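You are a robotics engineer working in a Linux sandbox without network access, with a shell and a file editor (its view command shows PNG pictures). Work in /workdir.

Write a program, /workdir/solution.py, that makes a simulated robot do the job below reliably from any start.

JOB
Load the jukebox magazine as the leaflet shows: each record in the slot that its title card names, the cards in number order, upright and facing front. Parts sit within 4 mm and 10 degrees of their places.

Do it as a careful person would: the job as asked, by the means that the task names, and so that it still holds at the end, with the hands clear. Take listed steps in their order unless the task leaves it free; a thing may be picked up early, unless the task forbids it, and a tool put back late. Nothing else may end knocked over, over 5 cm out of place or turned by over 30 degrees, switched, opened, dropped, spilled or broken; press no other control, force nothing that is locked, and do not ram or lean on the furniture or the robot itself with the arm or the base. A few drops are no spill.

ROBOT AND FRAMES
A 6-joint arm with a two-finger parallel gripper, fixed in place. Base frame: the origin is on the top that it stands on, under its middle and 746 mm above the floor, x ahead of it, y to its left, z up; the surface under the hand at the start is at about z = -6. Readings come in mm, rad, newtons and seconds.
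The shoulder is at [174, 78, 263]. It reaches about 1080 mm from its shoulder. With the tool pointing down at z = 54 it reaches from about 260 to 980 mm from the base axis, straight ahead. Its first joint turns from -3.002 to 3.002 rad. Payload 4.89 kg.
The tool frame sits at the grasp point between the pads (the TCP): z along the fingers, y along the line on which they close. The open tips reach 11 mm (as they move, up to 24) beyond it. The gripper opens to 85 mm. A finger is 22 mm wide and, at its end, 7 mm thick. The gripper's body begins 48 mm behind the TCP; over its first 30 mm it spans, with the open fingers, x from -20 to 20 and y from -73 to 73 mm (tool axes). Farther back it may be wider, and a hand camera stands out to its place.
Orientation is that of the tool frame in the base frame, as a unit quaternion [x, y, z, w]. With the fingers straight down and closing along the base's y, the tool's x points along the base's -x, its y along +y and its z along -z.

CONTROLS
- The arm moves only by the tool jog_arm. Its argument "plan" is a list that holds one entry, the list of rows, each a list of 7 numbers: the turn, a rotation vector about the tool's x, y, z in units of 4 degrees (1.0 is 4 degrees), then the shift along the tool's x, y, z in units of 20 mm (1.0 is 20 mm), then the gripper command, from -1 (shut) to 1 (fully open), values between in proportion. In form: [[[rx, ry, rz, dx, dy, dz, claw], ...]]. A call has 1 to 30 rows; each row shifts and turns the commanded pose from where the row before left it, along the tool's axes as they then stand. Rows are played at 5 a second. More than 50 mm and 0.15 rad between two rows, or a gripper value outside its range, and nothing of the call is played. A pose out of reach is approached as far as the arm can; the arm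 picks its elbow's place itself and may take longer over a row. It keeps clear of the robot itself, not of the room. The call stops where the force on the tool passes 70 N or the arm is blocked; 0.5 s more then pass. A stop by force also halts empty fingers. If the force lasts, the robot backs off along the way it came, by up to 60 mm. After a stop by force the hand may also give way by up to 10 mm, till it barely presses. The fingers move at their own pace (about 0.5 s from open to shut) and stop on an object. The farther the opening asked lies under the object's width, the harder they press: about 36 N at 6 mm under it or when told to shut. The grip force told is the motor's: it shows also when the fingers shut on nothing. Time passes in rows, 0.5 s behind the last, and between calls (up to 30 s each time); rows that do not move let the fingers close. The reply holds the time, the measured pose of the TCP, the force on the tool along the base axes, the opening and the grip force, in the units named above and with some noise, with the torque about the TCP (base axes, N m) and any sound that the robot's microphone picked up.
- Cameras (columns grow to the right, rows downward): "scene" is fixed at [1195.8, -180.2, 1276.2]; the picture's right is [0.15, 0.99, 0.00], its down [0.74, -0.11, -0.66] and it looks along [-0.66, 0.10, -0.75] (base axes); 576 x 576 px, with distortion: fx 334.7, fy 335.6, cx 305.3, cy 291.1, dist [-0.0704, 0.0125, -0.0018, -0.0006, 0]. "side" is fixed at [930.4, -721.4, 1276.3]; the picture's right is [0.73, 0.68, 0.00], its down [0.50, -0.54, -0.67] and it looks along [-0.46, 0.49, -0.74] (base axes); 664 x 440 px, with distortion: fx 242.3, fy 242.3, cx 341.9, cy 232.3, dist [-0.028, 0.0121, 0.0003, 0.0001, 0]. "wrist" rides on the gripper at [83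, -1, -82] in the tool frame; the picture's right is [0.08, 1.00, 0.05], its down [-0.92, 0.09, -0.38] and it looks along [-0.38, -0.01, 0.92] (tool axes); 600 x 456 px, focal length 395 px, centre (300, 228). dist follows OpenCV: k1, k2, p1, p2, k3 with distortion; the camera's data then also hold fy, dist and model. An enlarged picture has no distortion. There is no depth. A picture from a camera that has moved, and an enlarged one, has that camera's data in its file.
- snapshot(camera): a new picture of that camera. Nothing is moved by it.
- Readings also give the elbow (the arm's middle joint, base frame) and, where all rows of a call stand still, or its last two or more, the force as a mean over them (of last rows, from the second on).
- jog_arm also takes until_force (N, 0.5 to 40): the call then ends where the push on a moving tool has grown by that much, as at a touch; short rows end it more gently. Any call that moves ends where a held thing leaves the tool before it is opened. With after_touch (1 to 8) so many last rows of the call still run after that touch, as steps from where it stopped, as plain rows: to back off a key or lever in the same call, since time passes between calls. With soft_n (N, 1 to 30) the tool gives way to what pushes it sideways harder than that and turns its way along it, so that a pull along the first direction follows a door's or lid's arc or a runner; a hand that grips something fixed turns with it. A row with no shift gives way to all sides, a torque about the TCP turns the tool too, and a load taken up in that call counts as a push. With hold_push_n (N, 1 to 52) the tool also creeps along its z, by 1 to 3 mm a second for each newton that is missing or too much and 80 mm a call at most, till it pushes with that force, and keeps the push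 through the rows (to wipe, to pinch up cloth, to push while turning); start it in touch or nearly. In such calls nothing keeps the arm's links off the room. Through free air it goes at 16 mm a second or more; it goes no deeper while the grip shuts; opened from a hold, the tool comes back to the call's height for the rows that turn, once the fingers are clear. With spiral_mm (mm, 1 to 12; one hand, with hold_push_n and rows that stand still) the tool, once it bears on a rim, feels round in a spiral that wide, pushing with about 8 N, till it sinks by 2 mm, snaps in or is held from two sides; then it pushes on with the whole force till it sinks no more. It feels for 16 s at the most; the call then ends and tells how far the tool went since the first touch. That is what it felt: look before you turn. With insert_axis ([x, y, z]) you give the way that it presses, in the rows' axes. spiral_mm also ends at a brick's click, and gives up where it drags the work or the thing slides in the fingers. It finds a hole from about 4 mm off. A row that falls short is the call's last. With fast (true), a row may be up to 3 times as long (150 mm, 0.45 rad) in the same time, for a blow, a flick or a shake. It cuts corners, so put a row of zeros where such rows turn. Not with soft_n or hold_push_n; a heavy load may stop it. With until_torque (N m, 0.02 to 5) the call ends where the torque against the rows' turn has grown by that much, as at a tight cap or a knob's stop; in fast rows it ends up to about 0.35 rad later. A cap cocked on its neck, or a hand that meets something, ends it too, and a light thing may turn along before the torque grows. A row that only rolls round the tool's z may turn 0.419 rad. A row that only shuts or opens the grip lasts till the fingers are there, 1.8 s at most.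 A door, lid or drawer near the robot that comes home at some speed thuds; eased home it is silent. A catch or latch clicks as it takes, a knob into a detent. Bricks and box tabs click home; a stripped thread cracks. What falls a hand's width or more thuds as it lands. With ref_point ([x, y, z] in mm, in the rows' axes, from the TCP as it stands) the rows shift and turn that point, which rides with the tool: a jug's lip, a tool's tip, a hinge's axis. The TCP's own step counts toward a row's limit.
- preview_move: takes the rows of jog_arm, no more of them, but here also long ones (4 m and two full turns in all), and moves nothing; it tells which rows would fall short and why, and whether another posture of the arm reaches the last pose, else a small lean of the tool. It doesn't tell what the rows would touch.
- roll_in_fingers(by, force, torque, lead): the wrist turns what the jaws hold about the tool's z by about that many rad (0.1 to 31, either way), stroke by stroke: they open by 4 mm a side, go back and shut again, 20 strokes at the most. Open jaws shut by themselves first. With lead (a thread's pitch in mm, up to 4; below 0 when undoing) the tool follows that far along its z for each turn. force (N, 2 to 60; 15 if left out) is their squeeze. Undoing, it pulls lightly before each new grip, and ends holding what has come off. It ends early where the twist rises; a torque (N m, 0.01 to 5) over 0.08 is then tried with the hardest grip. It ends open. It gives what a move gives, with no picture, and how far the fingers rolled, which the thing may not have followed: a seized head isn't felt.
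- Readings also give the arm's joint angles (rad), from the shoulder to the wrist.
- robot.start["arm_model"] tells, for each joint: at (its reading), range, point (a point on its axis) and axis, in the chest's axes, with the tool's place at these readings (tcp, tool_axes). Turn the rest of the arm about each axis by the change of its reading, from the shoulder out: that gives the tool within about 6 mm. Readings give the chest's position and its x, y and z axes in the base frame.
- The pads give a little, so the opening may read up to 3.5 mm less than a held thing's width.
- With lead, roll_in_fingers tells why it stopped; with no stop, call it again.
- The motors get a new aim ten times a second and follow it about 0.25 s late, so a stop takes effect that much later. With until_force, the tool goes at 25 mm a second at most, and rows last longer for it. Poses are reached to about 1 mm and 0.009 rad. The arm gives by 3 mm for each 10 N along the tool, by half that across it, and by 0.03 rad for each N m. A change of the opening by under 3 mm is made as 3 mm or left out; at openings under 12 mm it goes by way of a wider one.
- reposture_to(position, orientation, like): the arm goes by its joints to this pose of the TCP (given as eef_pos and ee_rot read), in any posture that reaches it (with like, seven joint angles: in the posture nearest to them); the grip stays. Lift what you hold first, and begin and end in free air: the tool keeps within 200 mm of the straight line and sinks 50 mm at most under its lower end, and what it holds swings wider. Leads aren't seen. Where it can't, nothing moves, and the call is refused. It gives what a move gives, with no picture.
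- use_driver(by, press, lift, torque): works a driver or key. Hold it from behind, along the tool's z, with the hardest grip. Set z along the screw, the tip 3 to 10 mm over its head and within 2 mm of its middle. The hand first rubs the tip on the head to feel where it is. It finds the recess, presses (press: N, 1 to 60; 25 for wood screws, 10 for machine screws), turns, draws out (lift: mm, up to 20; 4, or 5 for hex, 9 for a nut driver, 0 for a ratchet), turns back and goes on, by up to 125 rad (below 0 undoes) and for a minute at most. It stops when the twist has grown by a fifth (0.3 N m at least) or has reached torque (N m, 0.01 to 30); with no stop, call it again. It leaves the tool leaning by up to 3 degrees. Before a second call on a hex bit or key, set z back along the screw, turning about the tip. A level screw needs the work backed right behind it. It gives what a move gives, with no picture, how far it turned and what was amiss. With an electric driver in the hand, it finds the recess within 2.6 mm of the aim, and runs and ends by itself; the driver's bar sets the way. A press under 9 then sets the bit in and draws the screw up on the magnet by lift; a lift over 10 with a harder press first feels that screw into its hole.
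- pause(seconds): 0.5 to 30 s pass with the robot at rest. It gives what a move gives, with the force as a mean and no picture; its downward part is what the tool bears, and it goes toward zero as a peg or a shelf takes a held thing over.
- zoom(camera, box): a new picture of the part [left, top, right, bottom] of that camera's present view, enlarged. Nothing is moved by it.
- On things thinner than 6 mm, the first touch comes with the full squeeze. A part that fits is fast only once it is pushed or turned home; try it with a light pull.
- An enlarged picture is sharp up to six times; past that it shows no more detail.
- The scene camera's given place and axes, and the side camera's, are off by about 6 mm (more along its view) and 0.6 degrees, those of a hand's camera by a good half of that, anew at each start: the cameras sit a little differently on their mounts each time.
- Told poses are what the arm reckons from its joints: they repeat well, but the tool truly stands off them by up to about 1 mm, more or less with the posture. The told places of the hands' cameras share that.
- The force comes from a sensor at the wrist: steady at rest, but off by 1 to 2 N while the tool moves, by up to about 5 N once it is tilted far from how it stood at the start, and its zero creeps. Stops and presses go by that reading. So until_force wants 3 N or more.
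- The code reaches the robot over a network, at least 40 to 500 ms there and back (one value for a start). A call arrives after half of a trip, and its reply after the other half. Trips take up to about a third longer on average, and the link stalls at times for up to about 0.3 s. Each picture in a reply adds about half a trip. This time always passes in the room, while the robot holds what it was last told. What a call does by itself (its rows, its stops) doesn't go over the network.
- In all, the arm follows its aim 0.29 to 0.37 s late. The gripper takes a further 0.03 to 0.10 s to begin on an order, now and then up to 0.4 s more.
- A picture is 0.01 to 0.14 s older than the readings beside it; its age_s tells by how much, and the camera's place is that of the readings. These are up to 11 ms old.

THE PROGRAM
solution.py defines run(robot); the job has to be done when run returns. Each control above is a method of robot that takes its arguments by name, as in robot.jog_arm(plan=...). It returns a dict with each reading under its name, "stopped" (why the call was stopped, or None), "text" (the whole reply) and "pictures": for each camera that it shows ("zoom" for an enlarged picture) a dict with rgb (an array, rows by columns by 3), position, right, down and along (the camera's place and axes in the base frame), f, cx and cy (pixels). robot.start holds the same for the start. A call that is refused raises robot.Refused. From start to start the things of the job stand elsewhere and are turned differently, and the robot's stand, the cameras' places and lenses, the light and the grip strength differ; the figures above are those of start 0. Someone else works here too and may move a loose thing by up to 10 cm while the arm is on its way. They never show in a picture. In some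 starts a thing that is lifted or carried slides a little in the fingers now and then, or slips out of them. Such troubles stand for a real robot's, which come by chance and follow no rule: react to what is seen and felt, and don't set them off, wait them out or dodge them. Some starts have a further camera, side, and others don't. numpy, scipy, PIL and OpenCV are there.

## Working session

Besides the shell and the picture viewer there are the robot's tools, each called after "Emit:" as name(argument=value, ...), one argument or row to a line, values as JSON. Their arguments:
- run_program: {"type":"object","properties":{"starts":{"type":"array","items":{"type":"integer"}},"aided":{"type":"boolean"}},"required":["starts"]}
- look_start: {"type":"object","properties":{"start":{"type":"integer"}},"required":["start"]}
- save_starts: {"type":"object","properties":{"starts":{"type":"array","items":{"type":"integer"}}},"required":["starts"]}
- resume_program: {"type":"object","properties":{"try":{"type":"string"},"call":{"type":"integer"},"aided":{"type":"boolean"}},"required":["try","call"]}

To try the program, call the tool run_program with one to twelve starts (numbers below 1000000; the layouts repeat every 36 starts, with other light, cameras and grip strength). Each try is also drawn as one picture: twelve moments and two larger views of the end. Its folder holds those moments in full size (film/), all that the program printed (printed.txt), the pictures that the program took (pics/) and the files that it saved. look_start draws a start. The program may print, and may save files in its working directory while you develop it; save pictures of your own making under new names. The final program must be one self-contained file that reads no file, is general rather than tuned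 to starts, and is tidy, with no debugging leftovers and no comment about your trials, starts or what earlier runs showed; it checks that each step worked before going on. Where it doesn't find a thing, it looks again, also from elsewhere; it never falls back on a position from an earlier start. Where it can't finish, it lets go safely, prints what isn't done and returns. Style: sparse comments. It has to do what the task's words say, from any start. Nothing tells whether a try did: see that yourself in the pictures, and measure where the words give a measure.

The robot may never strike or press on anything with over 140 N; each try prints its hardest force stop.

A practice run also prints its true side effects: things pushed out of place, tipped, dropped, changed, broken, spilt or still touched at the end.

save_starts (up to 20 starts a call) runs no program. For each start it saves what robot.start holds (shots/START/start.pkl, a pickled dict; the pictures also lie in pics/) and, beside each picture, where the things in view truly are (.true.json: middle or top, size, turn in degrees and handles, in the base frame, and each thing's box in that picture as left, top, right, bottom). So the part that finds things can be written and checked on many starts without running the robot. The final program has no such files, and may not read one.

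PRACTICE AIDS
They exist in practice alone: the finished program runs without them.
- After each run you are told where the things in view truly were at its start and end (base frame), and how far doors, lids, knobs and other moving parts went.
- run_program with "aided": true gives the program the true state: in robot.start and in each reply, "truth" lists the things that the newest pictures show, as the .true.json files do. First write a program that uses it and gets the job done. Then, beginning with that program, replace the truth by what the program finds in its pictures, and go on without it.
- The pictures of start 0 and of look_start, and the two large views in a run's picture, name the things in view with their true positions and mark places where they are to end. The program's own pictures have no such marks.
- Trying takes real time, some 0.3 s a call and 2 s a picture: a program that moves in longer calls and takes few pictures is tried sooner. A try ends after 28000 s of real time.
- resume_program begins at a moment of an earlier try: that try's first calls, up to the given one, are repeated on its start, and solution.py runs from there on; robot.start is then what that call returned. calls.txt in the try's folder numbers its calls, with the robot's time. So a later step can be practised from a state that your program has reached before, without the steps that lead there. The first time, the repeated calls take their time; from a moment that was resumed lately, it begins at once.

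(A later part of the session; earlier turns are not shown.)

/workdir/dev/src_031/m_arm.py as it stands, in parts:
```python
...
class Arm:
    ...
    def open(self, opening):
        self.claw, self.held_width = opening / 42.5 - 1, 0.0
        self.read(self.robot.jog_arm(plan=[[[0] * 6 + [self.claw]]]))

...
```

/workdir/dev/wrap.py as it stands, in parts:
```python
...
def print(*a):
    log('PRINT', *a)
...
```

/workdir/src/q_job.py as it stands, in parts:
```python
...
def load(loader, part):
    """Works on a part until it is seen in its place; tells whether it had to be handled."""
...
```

```bash
cd /workdir && cat src/m_arm.py; cat dev/wrap.py dev/expG.py dev/mkR.py dev/build.sh dev/ed.py
```

```text
TIP = 24.0  # how far the shut fingers reach beyond the TCP
WRIST = (0, 0, -242)  # where the axes of the last two joints meet


def tool_axes(head, pitch=0.0, roll=0.0):
    """Fingers down, with the camera toward head; pitch leans the wrist to the camera's side."""
    return Rot.from_euler('ZYX', [head, pitch, np.pi + roll]).as_matrix()


def face_grasp(part, x, z, lean=0.0):
    """Tool pose with the fingertips on the two faces of a part, at this point of it."""
    axes = part.axes @ tool_axes(0, lean)
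    return Frame(part(x, 0, z) - TIP * axes[:, 2], axes)


class Arm:
    def __init__(self, robot):
        self.robot = robot
        self.claw, self.held_width = 1.0, 0.0
        self.pivot = np.add(robot.start['arm_model']['point'][0], robot.start['chest position'])
        self.read(robot.start)
        self.aim = self.pose

    def read(self, reply):
        self.pose = Frame(reply['eef_pos'], Rot.from_quat(reply['ee_rot']).as_matrix())
        self.force = np.array(reply.get('mean force', reply['contact_force']), float)
        self.width, self.stopped = reply['grip_width'], reply.get('stopped')
        if self.held_width and (self.width < self.held_width - 0.8 or 'left the tool' in str(self.stopped)):
            self.held_width, self.aim = 0.0, self.pose
            raise Slip('it slipped out of the fingers')

    def easy_head(self, pose):
        """The heading at which the last joint is in the middle of its range."""
        d = pose(WRIST) - self.pivot
        return np.pi + heading(d) - np.arcsin(min(1, 135 / np.hypot(d[0], d[1])))

    def body(self, pose, opening):
        """Boxes round the hand, the wrist joints and the forearm with the tool at this pose."""
        axle = about_z(self.easy_head(pose)) @ [0, -1, 0]
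        wrist = pose(WRIST) + 100 * unit(np.cross(axle, pose.axes[:, 2])) - 127 * axle
        span = wrist - self.pivot
        bend = np.arccos(np.clip((span @ span + 392 ** 2 - 425 ** 2) / (2 * 392 * np.linalg.norm(span)), -1, 1))
        along = Rot.from_rotvec(bend * axle).apply(-unit(span))
        forearm = Frame(wrist, np.column_stack([along, axle, np.cross(along, axle)]))
        return np.vstack([hand_boxes(pose, opening), boxes(forearm, (-70, 70, -65, 185, -60, 60), (0, 392, -55, 55, -55, 55))])

    def coordinates(self, pose):
        head, pitch, roll = Rot.from_matrix(pose.axes * [1, -1, -1]).as_euler('ZYX')
        easy = self.easy_head(pose)
        return np.r_[pose.origin, easy + wrap(head - easy), pitch, roll]

    def path(self, stops, step, turn=0.12):
        """The poses from the present aim through the stops, and the rows that lead to them."""
        poses, here = [self.aim], self.coordinates(self.aim)
        for there in map(self.coordinates, stops):
            way = there - here
            count = int(np.ceil(max(np.linalg.norm(way[:3]) / step, np.linalg.norm(way[3:]) / turn, 1)))
            poses += [Frame(p[:3], tool_axes(*p[3:])) for p in np.linspace(here, there, count + 1)[1:]]
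            here = there
        rows = [[*Rot.from_matrix(a.axes.T @ b.axes).as_rotvec(degrees=True) / 4, *a.local(b.origin) / 20, self.claw]
                for a, b in zip(poses, poses[1:])]
        return poses[1:], np.array(rows).tolist()

    def reaches(self, *stops):
        return 'would fall short' not in self.robot.preview_move(plan=[self.path(stops, 300, 0.8)[1]])['text']

    def travel(self, *stops, step=45.0, **options):
        """Goes through the poses in straight lines; tells whether the last was reached."""
        poses, rows = self.path(stops, step)
        for first in range(0, len(rows), 30):
            reply = self.robot.jog_arm(plan=[rows[first:first + 30]], **options)
            self.aim = poses[first:first + 30][-1]
            self.read(reply)
            twist = Rot.from_matrix(self.aim.axes.T @ self.pose.axes).magnitude()
            if self.stopped or np.linalg.norm(self.pose.origin - self.aim.origin) > 5 or twist > 0.04:
                self.aim = self.pose
                return False
        return True

    def move(self, *stops, **options):
        if not self.travel(*stops, **options):
            raise Trouble(f'the arm did not get there ({self.stopped or "out of reach"})')

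    def fly(self, pose):
        """Goes as near to a pose in free air as it can, swinging wide if the robot's own body is in the way."""
        if not self.travel(pose) and not self.stopped:
            wide = self.aim + 110 * unit((self.aim.origin - self.pivot) * [1, 1, 0])
            self.travel(wide, Frame(wide.origin, pose.axes), pose)
        if self.stopped:
            raise Trouble(f'the arm was stopped ({self.stopped})')

    def rest(self):
        self.read(self.robot.pause(seconds=0.5))
        return self.force

    def settle(self):
        """Rests in free air and takes the arm's standing error into account from here on."""
        self.rest()
        twist = Rot.from_matrix(self.aim.axes.T @ self.pose.axes).as_rotvec()
        self.aim = Frame((self.aim.origin + self.pose.origin) / 2, self.aim.axes @ Rot.from_rotvec(twist / 2).as_matrix())
        return self.force

    def touch(self, limit, force=4):
        """Feels its way toward a pose until something is met."""
        if self.travel(limit, step=1.5, until_force=force) or not self.stopped:
            raise Trouble('nothing was felt where something should be')
        return self.pose

    def lower(self, seat, margin):
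        """Lowers the held part until it bears within margin of its seat, stepping aside as a chamfer pushes it."""
        free = self.settle()
        for attempt in range(6):
            height = self.touch(seat + -8 * UP).origin[2]
            if height - seat.origin[2] < margin:
                return True
            self.move(self.aim + -2.5 * UP)
            push = self.rest() - free
            if np.hypot(*push[:2]) > 1.0:
                seat += 0.8 * unit(push * [1, 1, 0])
            elif push[2] > 3:
                seat += (-1) ** attempt * (attempt + 1) * seat.axes[:, 1]
            else:
                continue
            self.move(seat.at_height(height + 3))
        return False

    def open(self, opening):
        self.claw, self.held_width = opening / 42.5 - 1, 0.0
        self.read(self.robot.jog_arm(plan=[[[0] * 6 + [self.claw]]]))

    def take(self, width):
        """Closes the fingers on a part of this width, then eases them to a gentle grip."""
        opening = width - 3 if width > 6 else 0
        self.open(opening)
        felt = self.width
        if not opening + 1 < felt < width + 3:
            raise Trouble('the fingers did not close on it')
        self.open(max(felt - 1.6, 0.4))
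        self.held_width = felt

    def withdraw(self):
        """Loosens the fingers and draws them back."""
        self.open(min(self.width + 7, 85))
        self.travel(self.aim + -30 * self.aim.axes[:, 2], step=6, until_force=20)


# ---- development wrapper: logging only ----
import builtins, json, sys, traceback
np.set_printoptions(suppress=True, precision=1, linewidth=220)
class G: T = {}; meta = []; clock = 0; job = None
def log(*a):
    with open('log.txt', 'a') as f: builtins.print('%6.1f' % G.clock, *a, file=f)
def print(*a):
    log('PRINT', *a)
def callers():
    out, f = [], sys._getframe(2)
    while f:
        n = f.f_code.co_name
        if f.f_globals is globals() and n not in ('inner', 'run', 'call', 'picture', 'look', '<listcomp>'): out.append(n)
        f = f.f_back
    return '/'.join(out[::-1])
def tname(p): return p.name.replace('card', 'title card')
def tmag():
    m = G.T.get('record magazine')
    if not m: return G.job.magazine
    s = (m['size'][0] + m['size'][1]) / (271 + 234.2); yaw = np.radians(m['yaw'])
    if G.job.magazine is not None and abs(wrap(G.job.magazine.yaw - yaw)) < 0.015: yaw = G.job.magazine.yaw
    return Frame(np.array(m['centre']) + about_z(yaw) @ [0, -40.2 * s, 28.3 * s], yaw, s)
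class Spy:
    def __init__(self, robot):
        self._r = robot; self.start = {k: v for k, v in robot.start.items() if k != 'truth'}; self.Refused = robot.Refused
        self._note(robot.start)
    def _note(self, r):
        G.clock = r.get('clock', G.clock); G.gf = getattr(G, 'gf', [])[-1:] + [r.get('grip_force')]
        if G.job and getattr(G.job, 'arm', None) and G.job.arm.held_width and r.get('grip_width', 99) < G.job.arm.held_width - 0.35: log('WIDTH', r['grip_width'], G.job.arm.held_width, r['grip_force'])
        for t in r.get('truth', []):
            o = G.T.get(t['name'])
            if o and ('magazine' in t['name']) and np.linalg.norm(np.subtract(o['centre'], t['centre'])) > 1.8: log('MOVED', t['name'], o['centre'], t['centre'])
            G.T[t['name']] = t
    def __getattr__(self, name):
        def call(**k):
            r = getattr(self._r, name)(**k); self._note(r)
            if name in ('zoom', 'snapshot'):
                j = G.job; M = j.magazine
                G.meta.append(dict(tag=callers(), part=getattr(G, 'part', ''), pos=j.arm.pose.origin.tolist(), axes=j.arm.pose.axes.tolist(), truth=dict(G.T), mount=j.eyes.mount.tolist(), table=j.table,
                                   mag=M and [*M.origin, M.yaw, M.scale], holder=j.holder and [*j.holder.origin, j.holder.yaw, j.holder.scale], grip=getattr(getattr(G, 'p', None), 'grip', None), parts={str(p.name): [p.colour.tolist(), p.frame.origin.tolist(), p.frame.axes.tolist(), p.home.origin.tolist(), p.home.axes.tolist()] for p in j.records + j.cards}))
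            if name == 'jog_arm' and '/slide' in callers() and 'glide' not in callers() and 'open' not in callers(): log('   d', 'H' * ('hold_push_n' in k), G.job.holder.local(np.array(r['eef_pos']) - [0, 0, TIP]), r['contact_force'], (r.get('stopped') or '')[:70])
            if r.get('stopped') and 'until_force' not in k: log('STOP', callers(), r['stopped'])
            for l in r['text'].split('\n'):
                if name == 'jog_arm' and not l.startswith(('clock', 'eef', 'ee_', 'contact_force:', 'ft_', 'grip_', 'joint', 'elbow', 'chest', 'mean f', 'stop')) and 'as much as was asked' not in l: log('NOTE', l)
            return {k: v for k, v in r.items() if k != 'truth'}
        return call
def hook(owner, name, after, before=None):
    d = owner if isinstance(owner, dict) else None
    if (name not in d) if d else not hasattr(owner, name): return
    f = d[name] if d else getattr(owner, name)
    def inner(*a, **k):
        if before: before(*a, **k)
        r = f(*a, **k)
        try: after(r, *a, **k)
        except Exception as e: log('hook failed', name, repr(e))
        return r
    if d: d[name] = inner
    else: setattr(owner, name, inner)
def true_of(p):
    t = G.T.get(tname(p))
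    return t and (np.array(t['centre']), t['tilt'], t['yaw'])
def state(p):
    t, M = true_of(p), tmag()
    return t and f'true {M.local(t[0]) - p.place.origin} tilt {t[1]} yaw {np.degrees(wrap(np.radians(t[2]) - M.yaw)):.0f}'
def where(p):
    t, M = true_of(p), tmag()
    return t and f'at {M.local(t[0])} home{p.home.local(t[0])} tilt {t[1]} yaw {np.degrees(wrap(np.radians(t[2]) - M.yaw)):.0f}'
def setpart(j, p, *a, **k): G.part = p.name; G.p = p
def inhand():
    t = true_of(G.p)
    return t and f'inhand {G.job.arm.pose.local(t[0])} tilt {t[1]}'
g = globals()
hook(g, 'guess_magazine', lambda r, v: log('guess %.2f' % r[0], r[1].origin))
hook(g, 'calibrate', lambda r, *a: log('calib', tmag().local(r[0].origin) if 'record magazine' in G.T else '', 's %.3f' % r[0].scale, r[1][:3], np.degrees(r[1][3:]), 'rms %.2f' % r[2], 'table %.1f' % a[2], G.T.get('record magazine', {}).get('foot_top_z')))
hook(g, 'refit_magazine', lambda r, v, p, o: log('  refit', callers().split('/')[0], np.isfinite(p[:, 0]).sum(), o.local(r.origin)[:2], '%.2f' % np.degrees(r.yaw - o.yaw)))
def _fit(r, *a, **k): G.support = r[1]
hook(g, 'fit_outline', _fit)
def _survey(parts):
    for p in parts:
        t = true_of(p); log('found', p.name, p.number, t and p.frame.local(t[0]), p.colour)
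hook(Site, 'survey_cards', lambda r, j: _survey(j.cards))
hook(Site, 'survey_records', lambda r, j: _survey(j.records))
hook(g, 'load', lambda *a: None, lambda j, p: (setpart(j, p), p.done or log('LOAD', p.name)))
def _check(r, j, p, *a):
    s = j.seat(p); log('CHECK', p.name, p.done, 'sup %.2f' % G.support, (p.frame.origin - s.origin) @ j.magazine.axes, Rot.from_matrix(s.axes.T @ p.frame.axes).as_rotvec(degrees=True), state(p))
for _n in ('check_record', 'check_card'): hook(Site, _n, _check)
def _located(r, j, p):
    t = true_of(p); log('LOCATED', p.name, 'printed' * int(p.printed), 'done' * int(p.done), 'H', j.holder.local(p.frame.origin), 'up', (p.frame.axes[2] * 10), 'err', t and p.frame.origin - t[0], where(p))
for _n in ('locate_record', 'locate_card'): hook(Site, _n, _located)
hook(Site, 'inspect_card', lambda r, j, c, spot: log('  inspect', j.holder.local(spot)[:2], '%.2f' % r[0]))
def _held(r, j, v, c, f):
    t = true_of(c); log('  held', r[:2], 'true', t and f.local(t[0]), t and t[1]); G.meta[-1]['held'] = [f.origin.tolist(), f.axes.tolist()]
hook(CardLoader, 'end_offset', _held)
hook(CardLoader, 'choose', lambda r, j, c, gs: log('  chose', r and ([i for i, x in enumerate(gs) if x is r][0], len(gs)), r and np.degrees(j.arm.coordinates(r.pose)[3:] - [j.bench.yaw, 0, 0]), r and '%.0f' % r.opening, r and r.grip and np.array(r.grip)))
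for _n in ('lay', 'stand', 'slide', 'regrip'): hook(CardLoader, _n, lambda *a: None, lambda *a, n=_n: log(' ', n.upper()))
hook(Site, 'follow_magazine', lambda r, *a: r or log('  NOT FOLLOWED', callers()))
def _lower(j, seat, *a): G.seat = seat
hook(Arm, 'lower', lambda r, a, seat, *k: log('  lowered', r, (a.pose.origin - seat.origin) @ G.job.magazine.axes, inhand()), _lower)
hook(Arm, 'rest', lambda r, a: callers().endswith('lower') and log('  press', (a.pose.origin - G.seat.origin) @ G.job.magazine.axes, (r - G.free) @ G.job.magazine.axes))
hook(Arm, 'settle', lambda r, a: setattr(G, 'free', r))
hook(Arm, 'take', lambda r, a, w: log('  took', a.held_width, a.width, G.gf[-2:], '%.1f' % w, a.force, inhand()))
hook(Site, '__init__', lambda r, j, robot: None, lambda j, robot: setattr(G, 'job', j))
_run = run
def run(robot):
    try: _run(Spy(robot))
    except Exception: log('CRASH', traceback.format_exc())
    for p in G.job.records + G.job.cards:
        if p.place is not None: log('FINAL', p.name, p.done, state(p))
    json.dump(G.meta, open('meta.json', 'w'))

# deliberate drops of records while they are lifted; no cards
TRIES = 6
_insert = RecordLoader.insert
def insert(self, record):
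    if not hasattr(G, 'rng'): G.rng = np.random.default_rng(int(abs(self.site.magazine.origin[0]) * 10)); G.victims = list(range(6))
    k = self.parts.index(record)
    if k in G.victims:
        G.victims.remove(k); G.fuse = int(G.rng.integers(3, 6))
    _insert(self, record)
RecordLoader.insert = insert
G.fuse = None
_get = Spy.__getattr__
def _jog(self, plan, **k):
    call = _get(self, 'jog_arm')
    if G.fuse is None or not G.job.arm.held_width:
        G.fuse = None
        return call(plan=plan, **k)
    rows = [r[:6] + [r[6] if i < G.fuse else -0.85] for i, r in enumerate(plan[0][:G.fuse + 3])]
    call(plan=[rows]); r = call(plan=[[[0] * 6 + [-1]]]); log('DROPPED', G.fuse, len(plan[0])); G.fuse = None
    return r
Spy.jog_arm = _jog
_load = load
def load(loader, part):
    if 'card' in part.name: raise Trouble('experiment ends')
    return _load(loader, part)
"""mkR.py RUN TIME: writes dev/expR.py that restores the state at the last picture before TIME"""
import sys, json, re
run, t = sys.argv[1], float(sys.argv[2])
meta = json.load(open(f'/workdir/runs/{run}/meta.json'))
calls = [l.split() for l in open(f'/workdir/runs/{run}/calls.txt') if 'zoom' in l]
calls = calls[-len(meta):]
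i = max(k for k, c in enumerate(calls) if float(c[1]) <= t)
m = meta[i]; m.pop('truth')
numbers = {a: int(b) for a, b in re.findall(r'found (\w+ \w+) (\d+)', open(f'/workdir/runs/{run}/log.txt').read())}
open('/workdir/dev/expR.py', 'w').write(f'''
RM, RN = {m!r}, {numbers!r}
def _restore(s):
    s.table = RM['table']; s.eyes.mount = np.array(RM['mount'])
    s.magazine = Frame(RM['mag'][:3], *RM['mag'][3:]); s.holder = Frame(RM['holder'][:3], *RM['holder'][3:]); before = True
    for name, (c, o, a, ho, ha) in RM['parts'].items():
        p = Part(name, Frame(ho, np.array(ha), s.holder.scale), np.array(c)); p.frame = Frame(o, np.array(a), s.holder.scale); p.number = RN[name]
        if name == RM['part']: before = False; p.known = False
        p.done = before
        if 'record' in name: p.place = Frame(MARKS[p.number - 1] + [0, 85.8, RECORD_HEIGHT], -np.pi / 2); s.records.append(p)
        else: p.place = Frame(POCKETS[len(s.cards)], 0.0); s.cards.append(p)
        log('found', name, p.number)
    s.rack = Frame(np.mean([r.home.origin for r in s.records], 0), s.holder.axes, s.holder.scale).at_height(s.table)
Site.find_magazine = _restore
Site.survey_cards = Site.survey_records = lambda s: None
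TRIES = 10
_spy = Spy.__init__
def _spyinit(self, robot):
    _spy(self, robot); self.start = dict(robot.pause(seconds=0.5)); self.start['pictures'] = robot.snapshot(camera='wrist')['pictures']
    self.start['arm_model'] = dict(point=[[60.0, 0.0, 0.0]])
Spy.__init__ = _spyinit
_load = load
def load(loader, part):
    if part.name != RM['part']: return False
    _load(loader, part)
    raise Trouble('experiment ends')
''')
print('call', calls[i][0], m['part'], m['tag'])
#!/bin/bash
# build.sh [extra files appended]
cd /workdir; cat src/[a-y]_*.py "$@" > solution.py; python3 -c "import solution" && wc -l solution.py
def sub(f, a, b, n=1):
    s=open(f).read(); assert s.count(a)>=1, (f,a); open(f,'w').write(s.replace(a,b) if n==0 else s.replace(a,b,n))
def between(f, a, b, new):
    s=open(f).read(); i=s.index(a); j=s.index(b,i) if b else len(s); open(f,'w').write(s[:i]+new+s[j:])
A,B,C,D,F,K,M,P,Q=['/workdir/src/'+n+'.py' for n in 'a_head b_mag c_rec d_card e_fall k_room m_arm p_site q_job'.split()]
```

```bash
cd /workdir && ls -d runs/* | wc -l; ls -d runs/* | cut -c6-8 | uniq -c | tr '\n' ';'; echo; for d in runs/*; do f=$(cat $d/printed.txt $d/log.txt 2>/dev/null | grep -v DROPPED | grep -ci "slip\|left the tool"); r=$(cat $d/printed.txt $d/log.txt 2>/dev/null | grep -i "record.*slip" | wc -l); x=$(cat $d/log.txt 2>/dev/null | grep -c DROPPED); if [ $f -gt 0 ] && [ $x -eq 0 ]; then echo "$d slips=$f rec=$r"; fi; done
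```

```text
114
      1 002;      1 004;      1 005;      3 006;      1 007;      1 008;      6 009;      3 010;      3 011;      2 012;      6 013;      1 014;     12 015;      3 016;      6 017;      4 018;      4 019;     12 020;      1 021;      1 022;      7 023;      1 024;      1 025;      1 026;      1 027;     10 028;      6 029;      3 030;     12 031;
runs/009_start18 slips=3 rec=0
runs/009_start2 slips=2 rec=0
runs/010_start18 slips=2 rec=0
runs/010_start2 slips=1 rec=0
runs/011_start8 slips=2 rec=0
runs/013_start11 slips=2 rec=0
runs/015_start11 slips=4 rec=1
runs/015_start18 slips=4 rec=0
runs/015_start2 slips=4 rec=1
runs/015_start4 slips=4 rec=1
runs/015_start7 slips=2 rec=0
runs/020_start22 slips=3 rec=0
runs/020_start27 slips=4 rec=1
runs/021_start22 slips=1 rec=0
runs/023_start11 slips=2 rec=0
runs/023_start18 slips=2 rec=0
runs/023_start22 slips=2 rec=0
runs/023_start4 slips=2 rec=0
runs/023_start8 slips=9 rec=2
runs/028_start101 slips=1 rec=1
runs/028_start105 slips=2 rec=0
runs/028_start109 slips=2 rec=0
runs/028_start110 slips=1 rec=0
runs/029_start30 slips=2 rec=1
runs/031_start2021 slips=1 rec=0
runs/031_start2024 slips=3 rec=0
runs/031_start2026 slips=3 rec=1
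```

```bash
cd /workdir && cat dev/t19.py; cat dev/ls.sh; for d in runs/030_*; do echo $d; grep -h "DROPPED\|LOCATED\|PRINT\|FINAL.*record" $d/log.txt | cut -c1-200; done
```

```text
exec(open('/workdir/dev/off.py').read())
np.set_printoptions(suppress=True,precision=0,linewidth=200); rng=np.random.default_rng(0)
for d in sys.argv[1:]:
    ms=run_pics(d); done=[]; out=[]
    for a,b in zip(ms,ms[1:]):
        if a['tag'].endswith('see_rack') and b['tag'].endswith('see_rack') and a['part'] not in done:
            done.append(a['part']); j=site_from(d,ms[-1]); views=[mview(a),mview(b)]
            for r in j.records:
                if a['part'] in('',r.name):
                    t0=time.time(); f,s=search_record(views,r.colour,r.home+(0 if a['part'] else rng.uniform(-1,1,3)*[80,60,15]),np.array([o.home.origin for o in j.records if o is not r]))
                    out.append('%s%s %.2f/%.0f'%('*'*bool(a['part']),r.name[:3],s,np.linalg.norm(f.local(b['truth'][r.name]['centre']))))
    print(d[-7:],' '.join(out),'%.0fs'%(time.time()-t0),flush=True)
#!/bin/bash
# one line per troubled part
for d in "$@"; do python3 - $d <<'P'
import sys,re
L=open('/workdir/runs/'+sys.argv[1].split('/')[-1]+'/log.txt').read().split('\n'); out=[];cur=None
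def nums(s): return ','.join('%.0f'%float(x) for x in s.split())
for l in L:
    w=l[7:].strip()
    if w.startswith('LOAD'): cur=[w[5:8]+w.split()[2][0].upper()+':']; out.append(cur); continue
    if cur is None:
        cur=['pre:']; out.append(cur)
    if w.startswith('LOCATED'):
        b=re.findall(r'\[([^]]*)\]',w); cur.append('@%s(%s|%s e%.0f)'%('P'*('printed' in w)+'D'*('done' in w),nums(b[0]),nums(b[1]),max(abs(float(x)) for x in b[2].split()) if len(b)>2 else -1))
    elif w.startswith('PRINT') and 'Not done' not in w: cur.append('"'+w.split(': ',1)[-1][:34].replace('it slipped out of the fingers','slip')+'"')
    elif w in('LAY','STAND','DRAG','SLIDE','REGRIP'): cur.append(w)
    elif w.startswith('DROPPED'): cur.append('(drop)')
    elif w.startswith('CHECK') and 'False' in w: cur.append('CHECK-'+w[6:9])
    elif w.startswith('lowered False'): cur.append('high')
    elif w.startswith(('CRASH','MOVED','hook')) or w.startswith('NOTE') and 'out of reach' not in w and 'thud' not in w or w.startswith('STOP') and 'left the tool' not in w: cur.append('!'+w[:90])
bad=[l[13:22] for l in L if 'FINAL' in l and 'False' in l]
F=[re.search(r'true \[(.*)\] tilt (\d+)',l) for l in L if 'FINAL' in l]; F=[(sum(float(x)**2 for x in m[1].split())**.5,min(int(m[2]),abs(int(m[2])-90))) for m in F if m]
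print('==',sys.argv[1].split('/')[-1],L[-2][:6].strip(),'s','NOT DONE %s'%bad if bad else 'ok','max %.1fmm %ddeg'%(max(f[0] for f in F),max(f[1] for f in F)) if F else '')
for c in out:
    if len(c)>1: print('  ',' '.join(c)[:700])
P
done
runs/030_start30
  90.5 DROPPED 3 22
  90.5 PRINT red record: it slipped out of the fingers
 103.0 LOCATED red record printed  H [-534.9   57.   100.7] up [ 0. -0. 10.] err [-0.   0.5 -0.5] at [-264.8   56.4   41.2] home[-0.9 -0.1  0. ] tilt 90 yaw -1
 163.6 DROPPED 3 22
 163.6 PRINT yellow record: it slipped out of the fingers
 176.5 LOCATED yellow record printed  H [-564.5  -64.8  100.5] up [-0.   0.2 10. ] err [ 0.6  0.6 -0.7] at [-295.8  -63.9   41.2] home[-0.3 -1.7  0.6] tilt 92 yaw 0
 237.2 DROPPED 4 22
 237.2 PRINT green record: it slipped out of the fingers
 249.8 LOCATED green record printed  H [-515.3  138.6  100.7] up [ 0.  -0.1 10. ] err [-1.2 -0.3 -0.4] at [-243.6  136.5   41.2] home[-0.2  0.3  0. ] tilt 89 yaw 0
 311.1 DROPPED 4 22
 311.1 PRINT blue record: it slipped out of the fingers
 323.3 LOCATED blue record printed  H [-544.8   21.9  101.4] up [ 0.  -0.3 10. ] err [-0.8  0.6  0.3] at [-275.1   20.9   41.2] home[-1.1  4.  -0.2] tilt 87 yaw 0
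 384.2 DROPPED 5 22
 384.2 PRINT orange record: it slipped out of the fingers
 434.2 PRINT orange record: it stands in neither the rack nor the magazine
 451.0 DROPPED 3 22
 451.0 PRINT purple record: it slipped out of the fingers
 463.4 LOCATED purple record printed  H [-554.8  -26.   100.8] up [ 0.   0.5 10. ] err [-0.5  0.2 -0.3] at [-285.3  -26.4   41.2] home[-0.8 -3.6 -0. ] tilt 93 yaw 0
 507.3 PRINT The job is not finished: experiment ends
 507.3 PRINT Not done: the orange record is not in its place
 507.3 PRINT Not done: the red card is not in its place
 507.3 PRINT Not done: the yellow card is not in its place
 507.3 PRINT Not done: the green card is not in its place
 507.3 PRINT Not done: the blue card is not in its place
 507.3 PRINT Not done: the orange card is not in its place
 507.3 PRINT Not done: the purple card is not in its place
 508.9 FINAL red record True true [ 0.2 -0.8  0.2] tilt 90 yaw -90
 508.9 FINAL yellow record True true [ 1.3 -0.3  0.2] tilt 90 yaw -90
 508.9 FINAL green record True true [ 0.8 -1.   0.2] tilt 90 yaw -90
 508.9 FINAL blue record True true [-1.  -0.2  0.2] tilt 91 yaw -90
 508.9 FINAL orange record False true [-308.   128.6  -74.2] tilt 17 yaw -9
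 508.9 FINAL purple record True true [-1.8  0.   0.2] tilt 91 yaw -90
runs/030_start31
  95.1 DROPPED 3 23
  95.1 PRINT red record: it slipped out of the fingers
 108.6 LOCATED red record printed  H [-528.    55.9  100.8] up [-0.   0.1 10. ] err [-0.  -0.7 -1.3] at [-262.8   26.2   41.1] home[ 0.2 -1.1  1.2] tilt 91 yaw 8
 125.9 PRINT red record: it slipped out of the fingers
 139.4 LOCATED red record printed  H [-527.8   56.2  100.8] up [-0.   0.1 10. ] err [ 0.5 -0.8 -1.3] at [-262.3   27.    41.1] home[ 0.8 -0.4  1.2] tilt 91 yaw 8
 203.5 DROPPED 3 23
 203.5 PRINT yellow record: it slipped out of the fingers
 217.1 LOCATED yellow record printed  H [-558.2  -58.6  100.7] up [-0.  -0.3 10. ] err [-0.7 -2.2 -1.5] at [-277.1  -92.    41.1] home[1.2 3.1 1.5] tilt 87 yaw 7
 284.5 DROPPED 5 23
 284.5 PRINT green record: it slipped out of the fingers
 298.0 LOCATED green record printed  H [-507.8  131.1  100.3] up [-0.   0.3 10. ] err [ 1.5  1.3 -1.9] at [-253.4  105.4   41.1] home[ 0.2 -4.2  1. ] tilt 93 yaw 7
 363.9 DROPPED 3 23
 363.9 PRINT blue record: it slipped out of the fingers
 377.4 LOCATED blue record printed  H [-537.4   14.   101.2] up [ 0.   0.3 10. ] err [ 0.6  0.  -0.9] at [-267.   -15.5   41.1] home[ 0.3 -1.7  0.8] tilt 92 yaw 7
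 443.3 DROPPED 5 23
 443.3 PRINT orange record: it slipped out of the fingers
 457.8 LOCATED orange record printed  H [-447.9  115.8  123.2] up [ 0.  -2.2  9.8] err [-0.3  0.2 -0.2] at [-192.3   95.9   62.3] home[69.6 18.5 22.7] tilt 77 yaw -10
 524.8 DROPPED 3 23
 524.8 PRINT purple record: it slipped out of the fingers
 538.3 LOCATED purple record printed  H [-547.9  -25.2  100.8] up [ 0.   0.2 10. ] err [ 0.8 -0.7 -1.4] at [-271.6  -55.7   41.1] home[ 0.8 -1.2  1.1] tilt 91 yaw 7
 587.7 PRINT The job is not finished: experiment ends
 587.7 PRINT Not done: the red card is not in its place
 587.7 PRINT Not done: the yellow card is not in its place
 587.7 PRINT Not done: the green card is not in its place
 587.7 PRINT Not done: the blue card is not in its place
 587.7 PRINT Not done: the orange card is not in its place
 587.7 PRINT Not done: the purple card is not in its place
 589.6 FINAL red record True true [2.7 0.4 0.1] tilt 88 yaw -89
 589.6 FINAL yellow record True true [0.1 0.6 0.1] tilt 90 yaw -90
 589.6 FINAL green record True true [-0.1  0.6  0.1] tilt 90 yaw -90
 589.6 FINAL blue record True true [0.4 0.  0.1] tilt 90 yaw -90
 589.6 FINAL orange record True true [-0.8  0.5  0.1] tilt 90 yaw -90
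 589.6 FINAL purple record True true [-1.2  0.5  0.1] tilt 90 yaw -90
runs/030_start5
  87.7 DROPPED 4 22
  87.7 PRINT red record: it slipped out of the fingers
  99.6 LOCATED red record printed  H [-559.4   64.5  100.7] up [ 0.  -0.2 10. ] err [-0.9 -1.3 -0.8] at [-274.3   62.4   41.2] home[0.  3.5 1.3] tilt 88 yaw 0
 157.4 DROPPED 5 22
 157.4 PRINT yellow record: it slipped out of the fingers
 191.1 LOCATED yellow record printed  H [-223.3   85.7  101. ] up [ 0. -0. 10.] err [-1078.2   935.5   753.4] at [-1391.4   -66.   -729.9] home[-1090.3    -6.6  -772.1] tilt 90 yaw -0
 196.5 PRINT yellow record: it is no longer where it was
 245.7 PRINT yellow record: it stands in neither the rack nor the magazine
 261.5 DROPPED 3 22
 261.5 PRINT green record: it slipped out of the fingers
 275.2 LOCATED green record printed  H [-539.7  142.9  100.2] up [-0.  -0.4 10. ] err [ 0.3  0.4 -1.4] at [-255.3  142.9   41.2] home[-0.2  2.8  1.4] tilt 88 yaw -0
 333.0 DROPPED 5 22
 333.0 PRINT blue record: it slipped out of the fingers
 384.0 PRINT blue record: it stands in neither the rack nor the magazine
 401.2 DROPPED 3 22
 401.2 PRINT orange record: it slipped out of the fingers
 413.1 LOCATED orange record printed  H [-550.6  104.7   99.6] up [-0.  -0.4 10. ] err [ 0.6 -1.8 -1.9] at [-264.1  103.5   41.2] home[-0.6  4.6 -0. ] tilt 87 yaw -0
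 471.1 DROPPED 4 22
 471.1 PRINT purple record: it slipped out of the fingers
 482.8 LOCATED purple record printed  H [-579.4  -21.4  100.7] up [ 0.   0.2 10. ] err [-0.6 -0.2 -0.8] at [-294.5  -22.1   41.2] home[-1.4 -1.7  0.5] tilt 91 yaw 1
 524.0 PRINT The job is not finished: experiment ends
 524.0 PRINT Not done: the yellow record is not in its place
 524.0 PRINT Not done: the blue record is not in its place
 524.0 PRINT Not done: the red card is not in its place
 524.0 PRINT Not done: the yellow card is not in its place
 524.0 PRINT Not done: the green card is not in its place
 524.0 PRINT Not done: the blue card is not in its place
 524.0 PRINT Not done: the orange card is not in its place
 524.0 PRINT Not done: the purple card is not in its place
 525.4 FINAL red record True true [ 0.1 -0.8  0.2] tilt 90 yaw -90
 525.4 FINAL yellow record False true [-1331.4  -152.4  -770.9] tilt 90 yaw -0
 525.4 FINAL green record True true [-1.   0.2  0.2] tilt 90 yaw -90
 525.4 FINAL blue record False true [-522.9 -297.5 -100. ] tilt 180 yaw -76
 525.4 FINAL orange record True true [-2.2 -0.2  0.2] tilt 91 yaw -90
 525.4 FINAL purple record True true [-1.   0.   0.2] tilt 90 yaw -90
```

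```bash
cd /workdir && cat dev/off.py; cat src/d_card.py | head -60; grep -n "^def \|^[A-Z_]* =" src/b_mag.py; grep -n -A8 "def whiteness" src/*.py; cat runs/031_start2026/pics/066_zoom.json; python3 - <<'P'
import json,glob
for f in sorted(glob.glob('shots/*/pics/*scene*.true.json')+glob.glob('shots/*/*scene*.true.json'))[:40]:
    t=json.load(open(f)); t=t if isinstance(t,list) else t.get('things',t)
    m=[x for x in t if 'magazine' in x['name'] and 'record m' in x['name']]
    print(f.split('/')[1],[(x['centre'],x['yaw']) for x in m],end='; ')
print([x for x in t if 'red rec' in x['name']], [x['name'] for x in t])
P
```

```text
exec(open('/workdir/dev/S.py').read())
import json,re,time
def site_from(d,m):
    j=Site.__new__(Site); a=j.arm=Arm.__new__(Arm); j.eyes=None
    a.pivot=np.array([60,0,263.]); a.pose=a.aim=mtool(m); a.claw=0;a.width=37;a.held_width=0; a.reaches=lambda *s:True
    j.magazine=mmag(m); h=m['holder']; j.holder=Frame(h[:3],h[3],h[4]); j.table=m['table']; j.records=[];j.cards=[]
    nums=dict(re.findall(r'found (\w+ \w+) (\d+)',open(d+'/log.txt').read()))
    for n,p in m['parts'].items():
        q=Part(n,Frame(p[3],np.array(p[4]),h[4]),np.array(p[0])); q.frame=Frame(p[1],np.array(p[2]),h[4]); q.number=int(nums[n])
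        (j.cards if 'card' in n else j.records).append(q)
    for c,r,p in zip(j.cards,j.records,POCKETS): c.place=Frame(p,0.); r.place=Frame(MARKS[c.number-1]+[0,85.8,41],-np.pi/2)
    j.rack=Frame(np.mean([r.home.origin for r in j.records],0),j.holder.axes,h[4]).at_height(j.table)
    return j
import pickle
AM=pickle.load(open(sorted(glob.glob('/workdir/shots/*/start.pkl'))[0],'rb'))['arm_model']
_i=[0,1,3,4,5,6]; _at=np.array(AM['at'])[_i]; _pt=np.array(AM['point'])[_i]+[0,0,263]; _ax=np.array(AM['axis'])[_i]; _rg=np.array(AM['range'])[_i]
def fk(q):
    p=np.array(AM['tcp'])+[0,0,263]; R=np.array(AM['tool_axes']).T
    Ts=Rot.from_rotvec(_ax*(q-_at)[:,None]).as_matrix()
    for k in range(5,-1,-1): p=_pt[k]+Ts[k]@(p-_pt[k]); R=Ts[k]@R
    return p,R
def ik(arm,pose):
    c=arm.coordinates(pose); e=arm.easy_head(pose)
    q0=np.clip([wrap(e-np.pi),0.5,1.2,1.7,1.57,-(c[3]-e)],_rg[:,0]+.01,_rg[:,1]-.01)
    def f(q): p,R=fk(q); return np.r_[p-pose.origin,200*(R-pose.axes).ravel()]
    r=least_squares(f,q0,bounds=_rg.T,max_nfev=40); return r.x,np.linalg.norm(r.fun)
def site_true(T):
    j=Site.__new__(Site); a=j.arm=Arm.__new__(Arm); j.eyes=None; a.pivot=np.array([60,0,263.]); a.claw=0;a.width=37;a.held_width=0
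    a.reaches=lambda *s:all(ik(a,p)[1]<1 for p in s)
    j.magazine=true_mag(T); s=j.magazine.scale; j.table=j.magazine.origin[2]-60*s; j.records=[];j.cards=[]
    yaw=np.radians(T['red title card']['yaw'])
    for n,k,p in zip('red yellow green blue orange purple'.split(),(1,3,4,6,8,10),POCKETS):
        c=Part(n+' card',Frame(T[n+' title card']['centre'],yaw,s),None); r=Part(n+' record',Frame(T[n+' record']['centre'],yaw,s),None)
        c.place=Frame(p,0.); r.place=Frame(MARKS[k-1]+[0,85.8,41],-np.pi/2); r.frame=j.seat(r); j.cards.append(c); j.records.append(r); c.number=r.number=k
    j.holder,j.rack=[Frame(np.mean([r.home.origin for r in P],0),yaw,s).at_height(j.table) for P in (j.cards,j.records)]
    return j

CARD = np.array([80.0, 3.0, 38.0])
CARD_HEIGHT = -33.3
FACE = -CARD[1] / 2


def card_outline():
    """The card's rim, then the edges of the number box and title label printed on its face."""
    xs, zs = np.linspace(-1, 1, 21), np.linspace(-1, 1, 9)
    lines = [(grid(37 * xs, 0, 19 * side), [0, 0, side], CARD[1]) for side in (1, -1)]
    lines += [(grid(40 * side, 0, 16 * zs), [side, 0, 0], CARD[1]) for side in (1, -1)]
    lines += [(grid(35 * xs, FACE, z), [0, 0, 1], 0) for z in (11.1, -9.1)]
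    lines += [(grid(x, FACE, 1 + 8 * zs), [1, 0, 0], 0) for x in (-37.3, -19.3, 37.3)]
    points, normals, thickness = zip(*lines)
    counts = [len(line) for line in points]
    return Outline(np.vstack(points), np.repeat(normals, counts, 0), np.repeat(thickness, counts))


CARD_EDGES = card_outline()
CARD_RIM = CARD_EDGES.part(CARD_EDGES.thickness > 0)
CARD_STANDING = CARD_EDGES.part((CARD_EDGES.points[:, 2] > -3) | (CARD_EDGES.thickness == 0))
CARD_BAND = grid(np.linspace(-35, 35, 8), FACE, 15.5)
CARD_LABEL = grid(np.linspace(-15, 34, 5), FACE, [-6, 8]).reshape(-1, 3)
CARD_BOX = grid([-35.5, -21.5], FACE, [-5, 7]).reshape(-1, 3)


@lru_cache(8)
def whiteness(view):
    return np.log(cv2.GaussianBlur(view.rgb.min(2), (0, 0), 1) + 15)


def print_support(view, centres, turned):
    """How well a light label stands out from the number box and the coloured band at these places."""
    label, band, box = (np.sort(view.sample(centres[..., None, :] + turned(points), whiteness(view)), -1)
                        for points in (CARD_LABEL, CARD_BAND, CARD_BOX))
    contrast = np.minimum(label[..., 2] - band[..., -2], label[..., 2] - box[..., -2])
    return np.nan_to_num(np.clip(contrast / 0.5, -1, 1))


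def find_cards(view, centres, yaws, scale, count):
    """Scored frames of upright cards that face the camera from among these places."""
    field = edge_field(view, 1.2)
    centres, outline, found = centres.reshape(-1, 3), CARD_STANDING.part(slice(None, None, 2)), []
    for yaw in yaws:
        turned = Frame(np.zeros(3), yaw, scale)
        score = print_support(view, centres, turned)
        likely = np.argsort(-score)[:600]
        points = centres[likely, None] + turned(outline.points)
        score = score[likely] / 2 + edge_support(view, field, points, turned(outline.tangents)).mean(1)
        found += [(s, centre, yaw) for s, centre in zip(score, centres[likely])]
    cards = []
    for score, centre, yaw in sorted(found, key=lambda entry: -entry[0]):
        if score < 0.3 or len(cards) == count:
            break
        if all((abs(card.local(centre)[:2]) > [70, 25]).any() for card, _ in cards):
            cards.append((Frame(centre, yaw, scale), score))
    return cards


def card_colour(views, card):
3:SLOT_PITCH = 24.0
4:MARKS = grid((np.arange(10) - 4.5) * SLOT_PITCH, 0, 0)
5:MARK_HEIGHT = 60.0
6:POCKETS = [(x, y, z) for y, z in ((-26.0, -7.6), (-66.0, -31.5)) for x in (-88, 0, 88)]
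9:def guess_magazine(view):
40:def red_spots(view, distance):
58:def match_marks(view, guess, reach, turn, needed):
80:def calibrate(sightings, guess, table):
98:def refit_magazine(view, pixels, old):
src/d_card.py:28:def whiteness(view):
src/d_card.py-29-    return np.log(cv2.GaussianBlur(view.rgb.min(2), (0, 0), 1) + 15)
src/d_card.py-30-
src/d_card.py-31-
src/d_card.py-32-def print_support(view, centres, turned):
src/d_card.py-33-    """How well a light label stands out from the number box and the coloured band at these places."""
src/d_card.py-34-    label, band, box = (np.sort(view.sample(centres[..., None, :] + turned(points), whiteness(view)), -1)
src/d_card.py-35-                        for points in (CARD_LABEL, CARD_BAND, CARD_BOX))
src/d_card.py-36-    contrast = np.minimum(label[..., 2] - band[..., -2], label[..., 2] - box[..., -2])
{"position": [497.2, -520.6, 410.7], "right": [0.8872, -0.4583, 0.0549], "down": [-0.3427, -0.5743, 0.7435], "along": [-0.3092, -0.6783, -0.6665], "f": 406.8, "cx": 319.8, "cy": 253.0, "age_s": 0.031}0 [([603.0, -179.0, 25.0], 118.0)]; 1 [([551.0, -17.0, 29.0], 139.0)]; 10 [([345.0, -479.0, 32.0], 93.0)]; 11 [([351.0, -490.0, 31.0], 87.0)]; 12 [([366.0, -477.0, 34.0], 93.0)]; 13 [([314.0, -555.0, 25.0], 101.0)]; 14 [([604.0, -205.0, 27.0], 120.0)]; 15 [([525.0, -81.0, 30.0], 139.0)]; 16 [([588.0, -227.0, 29.0], 128.0)]; 17 [([526.0, -95.0, 30.0], 133.0)]; 18 [([595.0, -48.0, 23.0], 114.0)]; 19 []; 2 [([314.0, -554.0, 29.0], 83.0)]; 20 [([594.0, -34.0, 22.0], 136.0)]; 21 []; 22 []; 23 []; 24 [([498.0, -13.0, 28.0], 135.0)]; 25 []; 26 [([540.0, -239.0, 28.0], 124.0)]; 27 [([544.0, 339.0, 23.0], 172.0)]; 28 [([281.0, -568.0, 26.0], 86.0)]; 29 [([600.0, -158.0, 30.0], 128.0)]; 3 [([327.0, -493.0, 28.0], 80.0)]; 30 [([333.0, -502.0, 28.0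], 94.0)]; 31 []; 32 []; 33 []; 34 [([370.0, -531.0, 28.0], 96.0)]; 35 []; 4 [([576.0, -135.0, 24.0], 127.0)]; 5 []; 6 [([525.0, -89.0, 30.0], 130.0)]; 7 [([613.0, -158.0, 31.0], 119.0)]; 8 []; 9 []; [{'name': 'red record', 'centre': [791.0, -348.0, 94.0], 'size': [170.0, 170.0, 2.0], 'yaw': 134.0, 'tilt': 90, 'foot_top_z': [9.0, 179.0], 'box': [154, 403, 198, 435]}] ['red record', 'red title card', 'yellow record', 'yellow title card', 'green record', 'green title card', 'blue record', 'blue title card', 'orange record', 'orange title card', 'purple record', 'purple title card']
```

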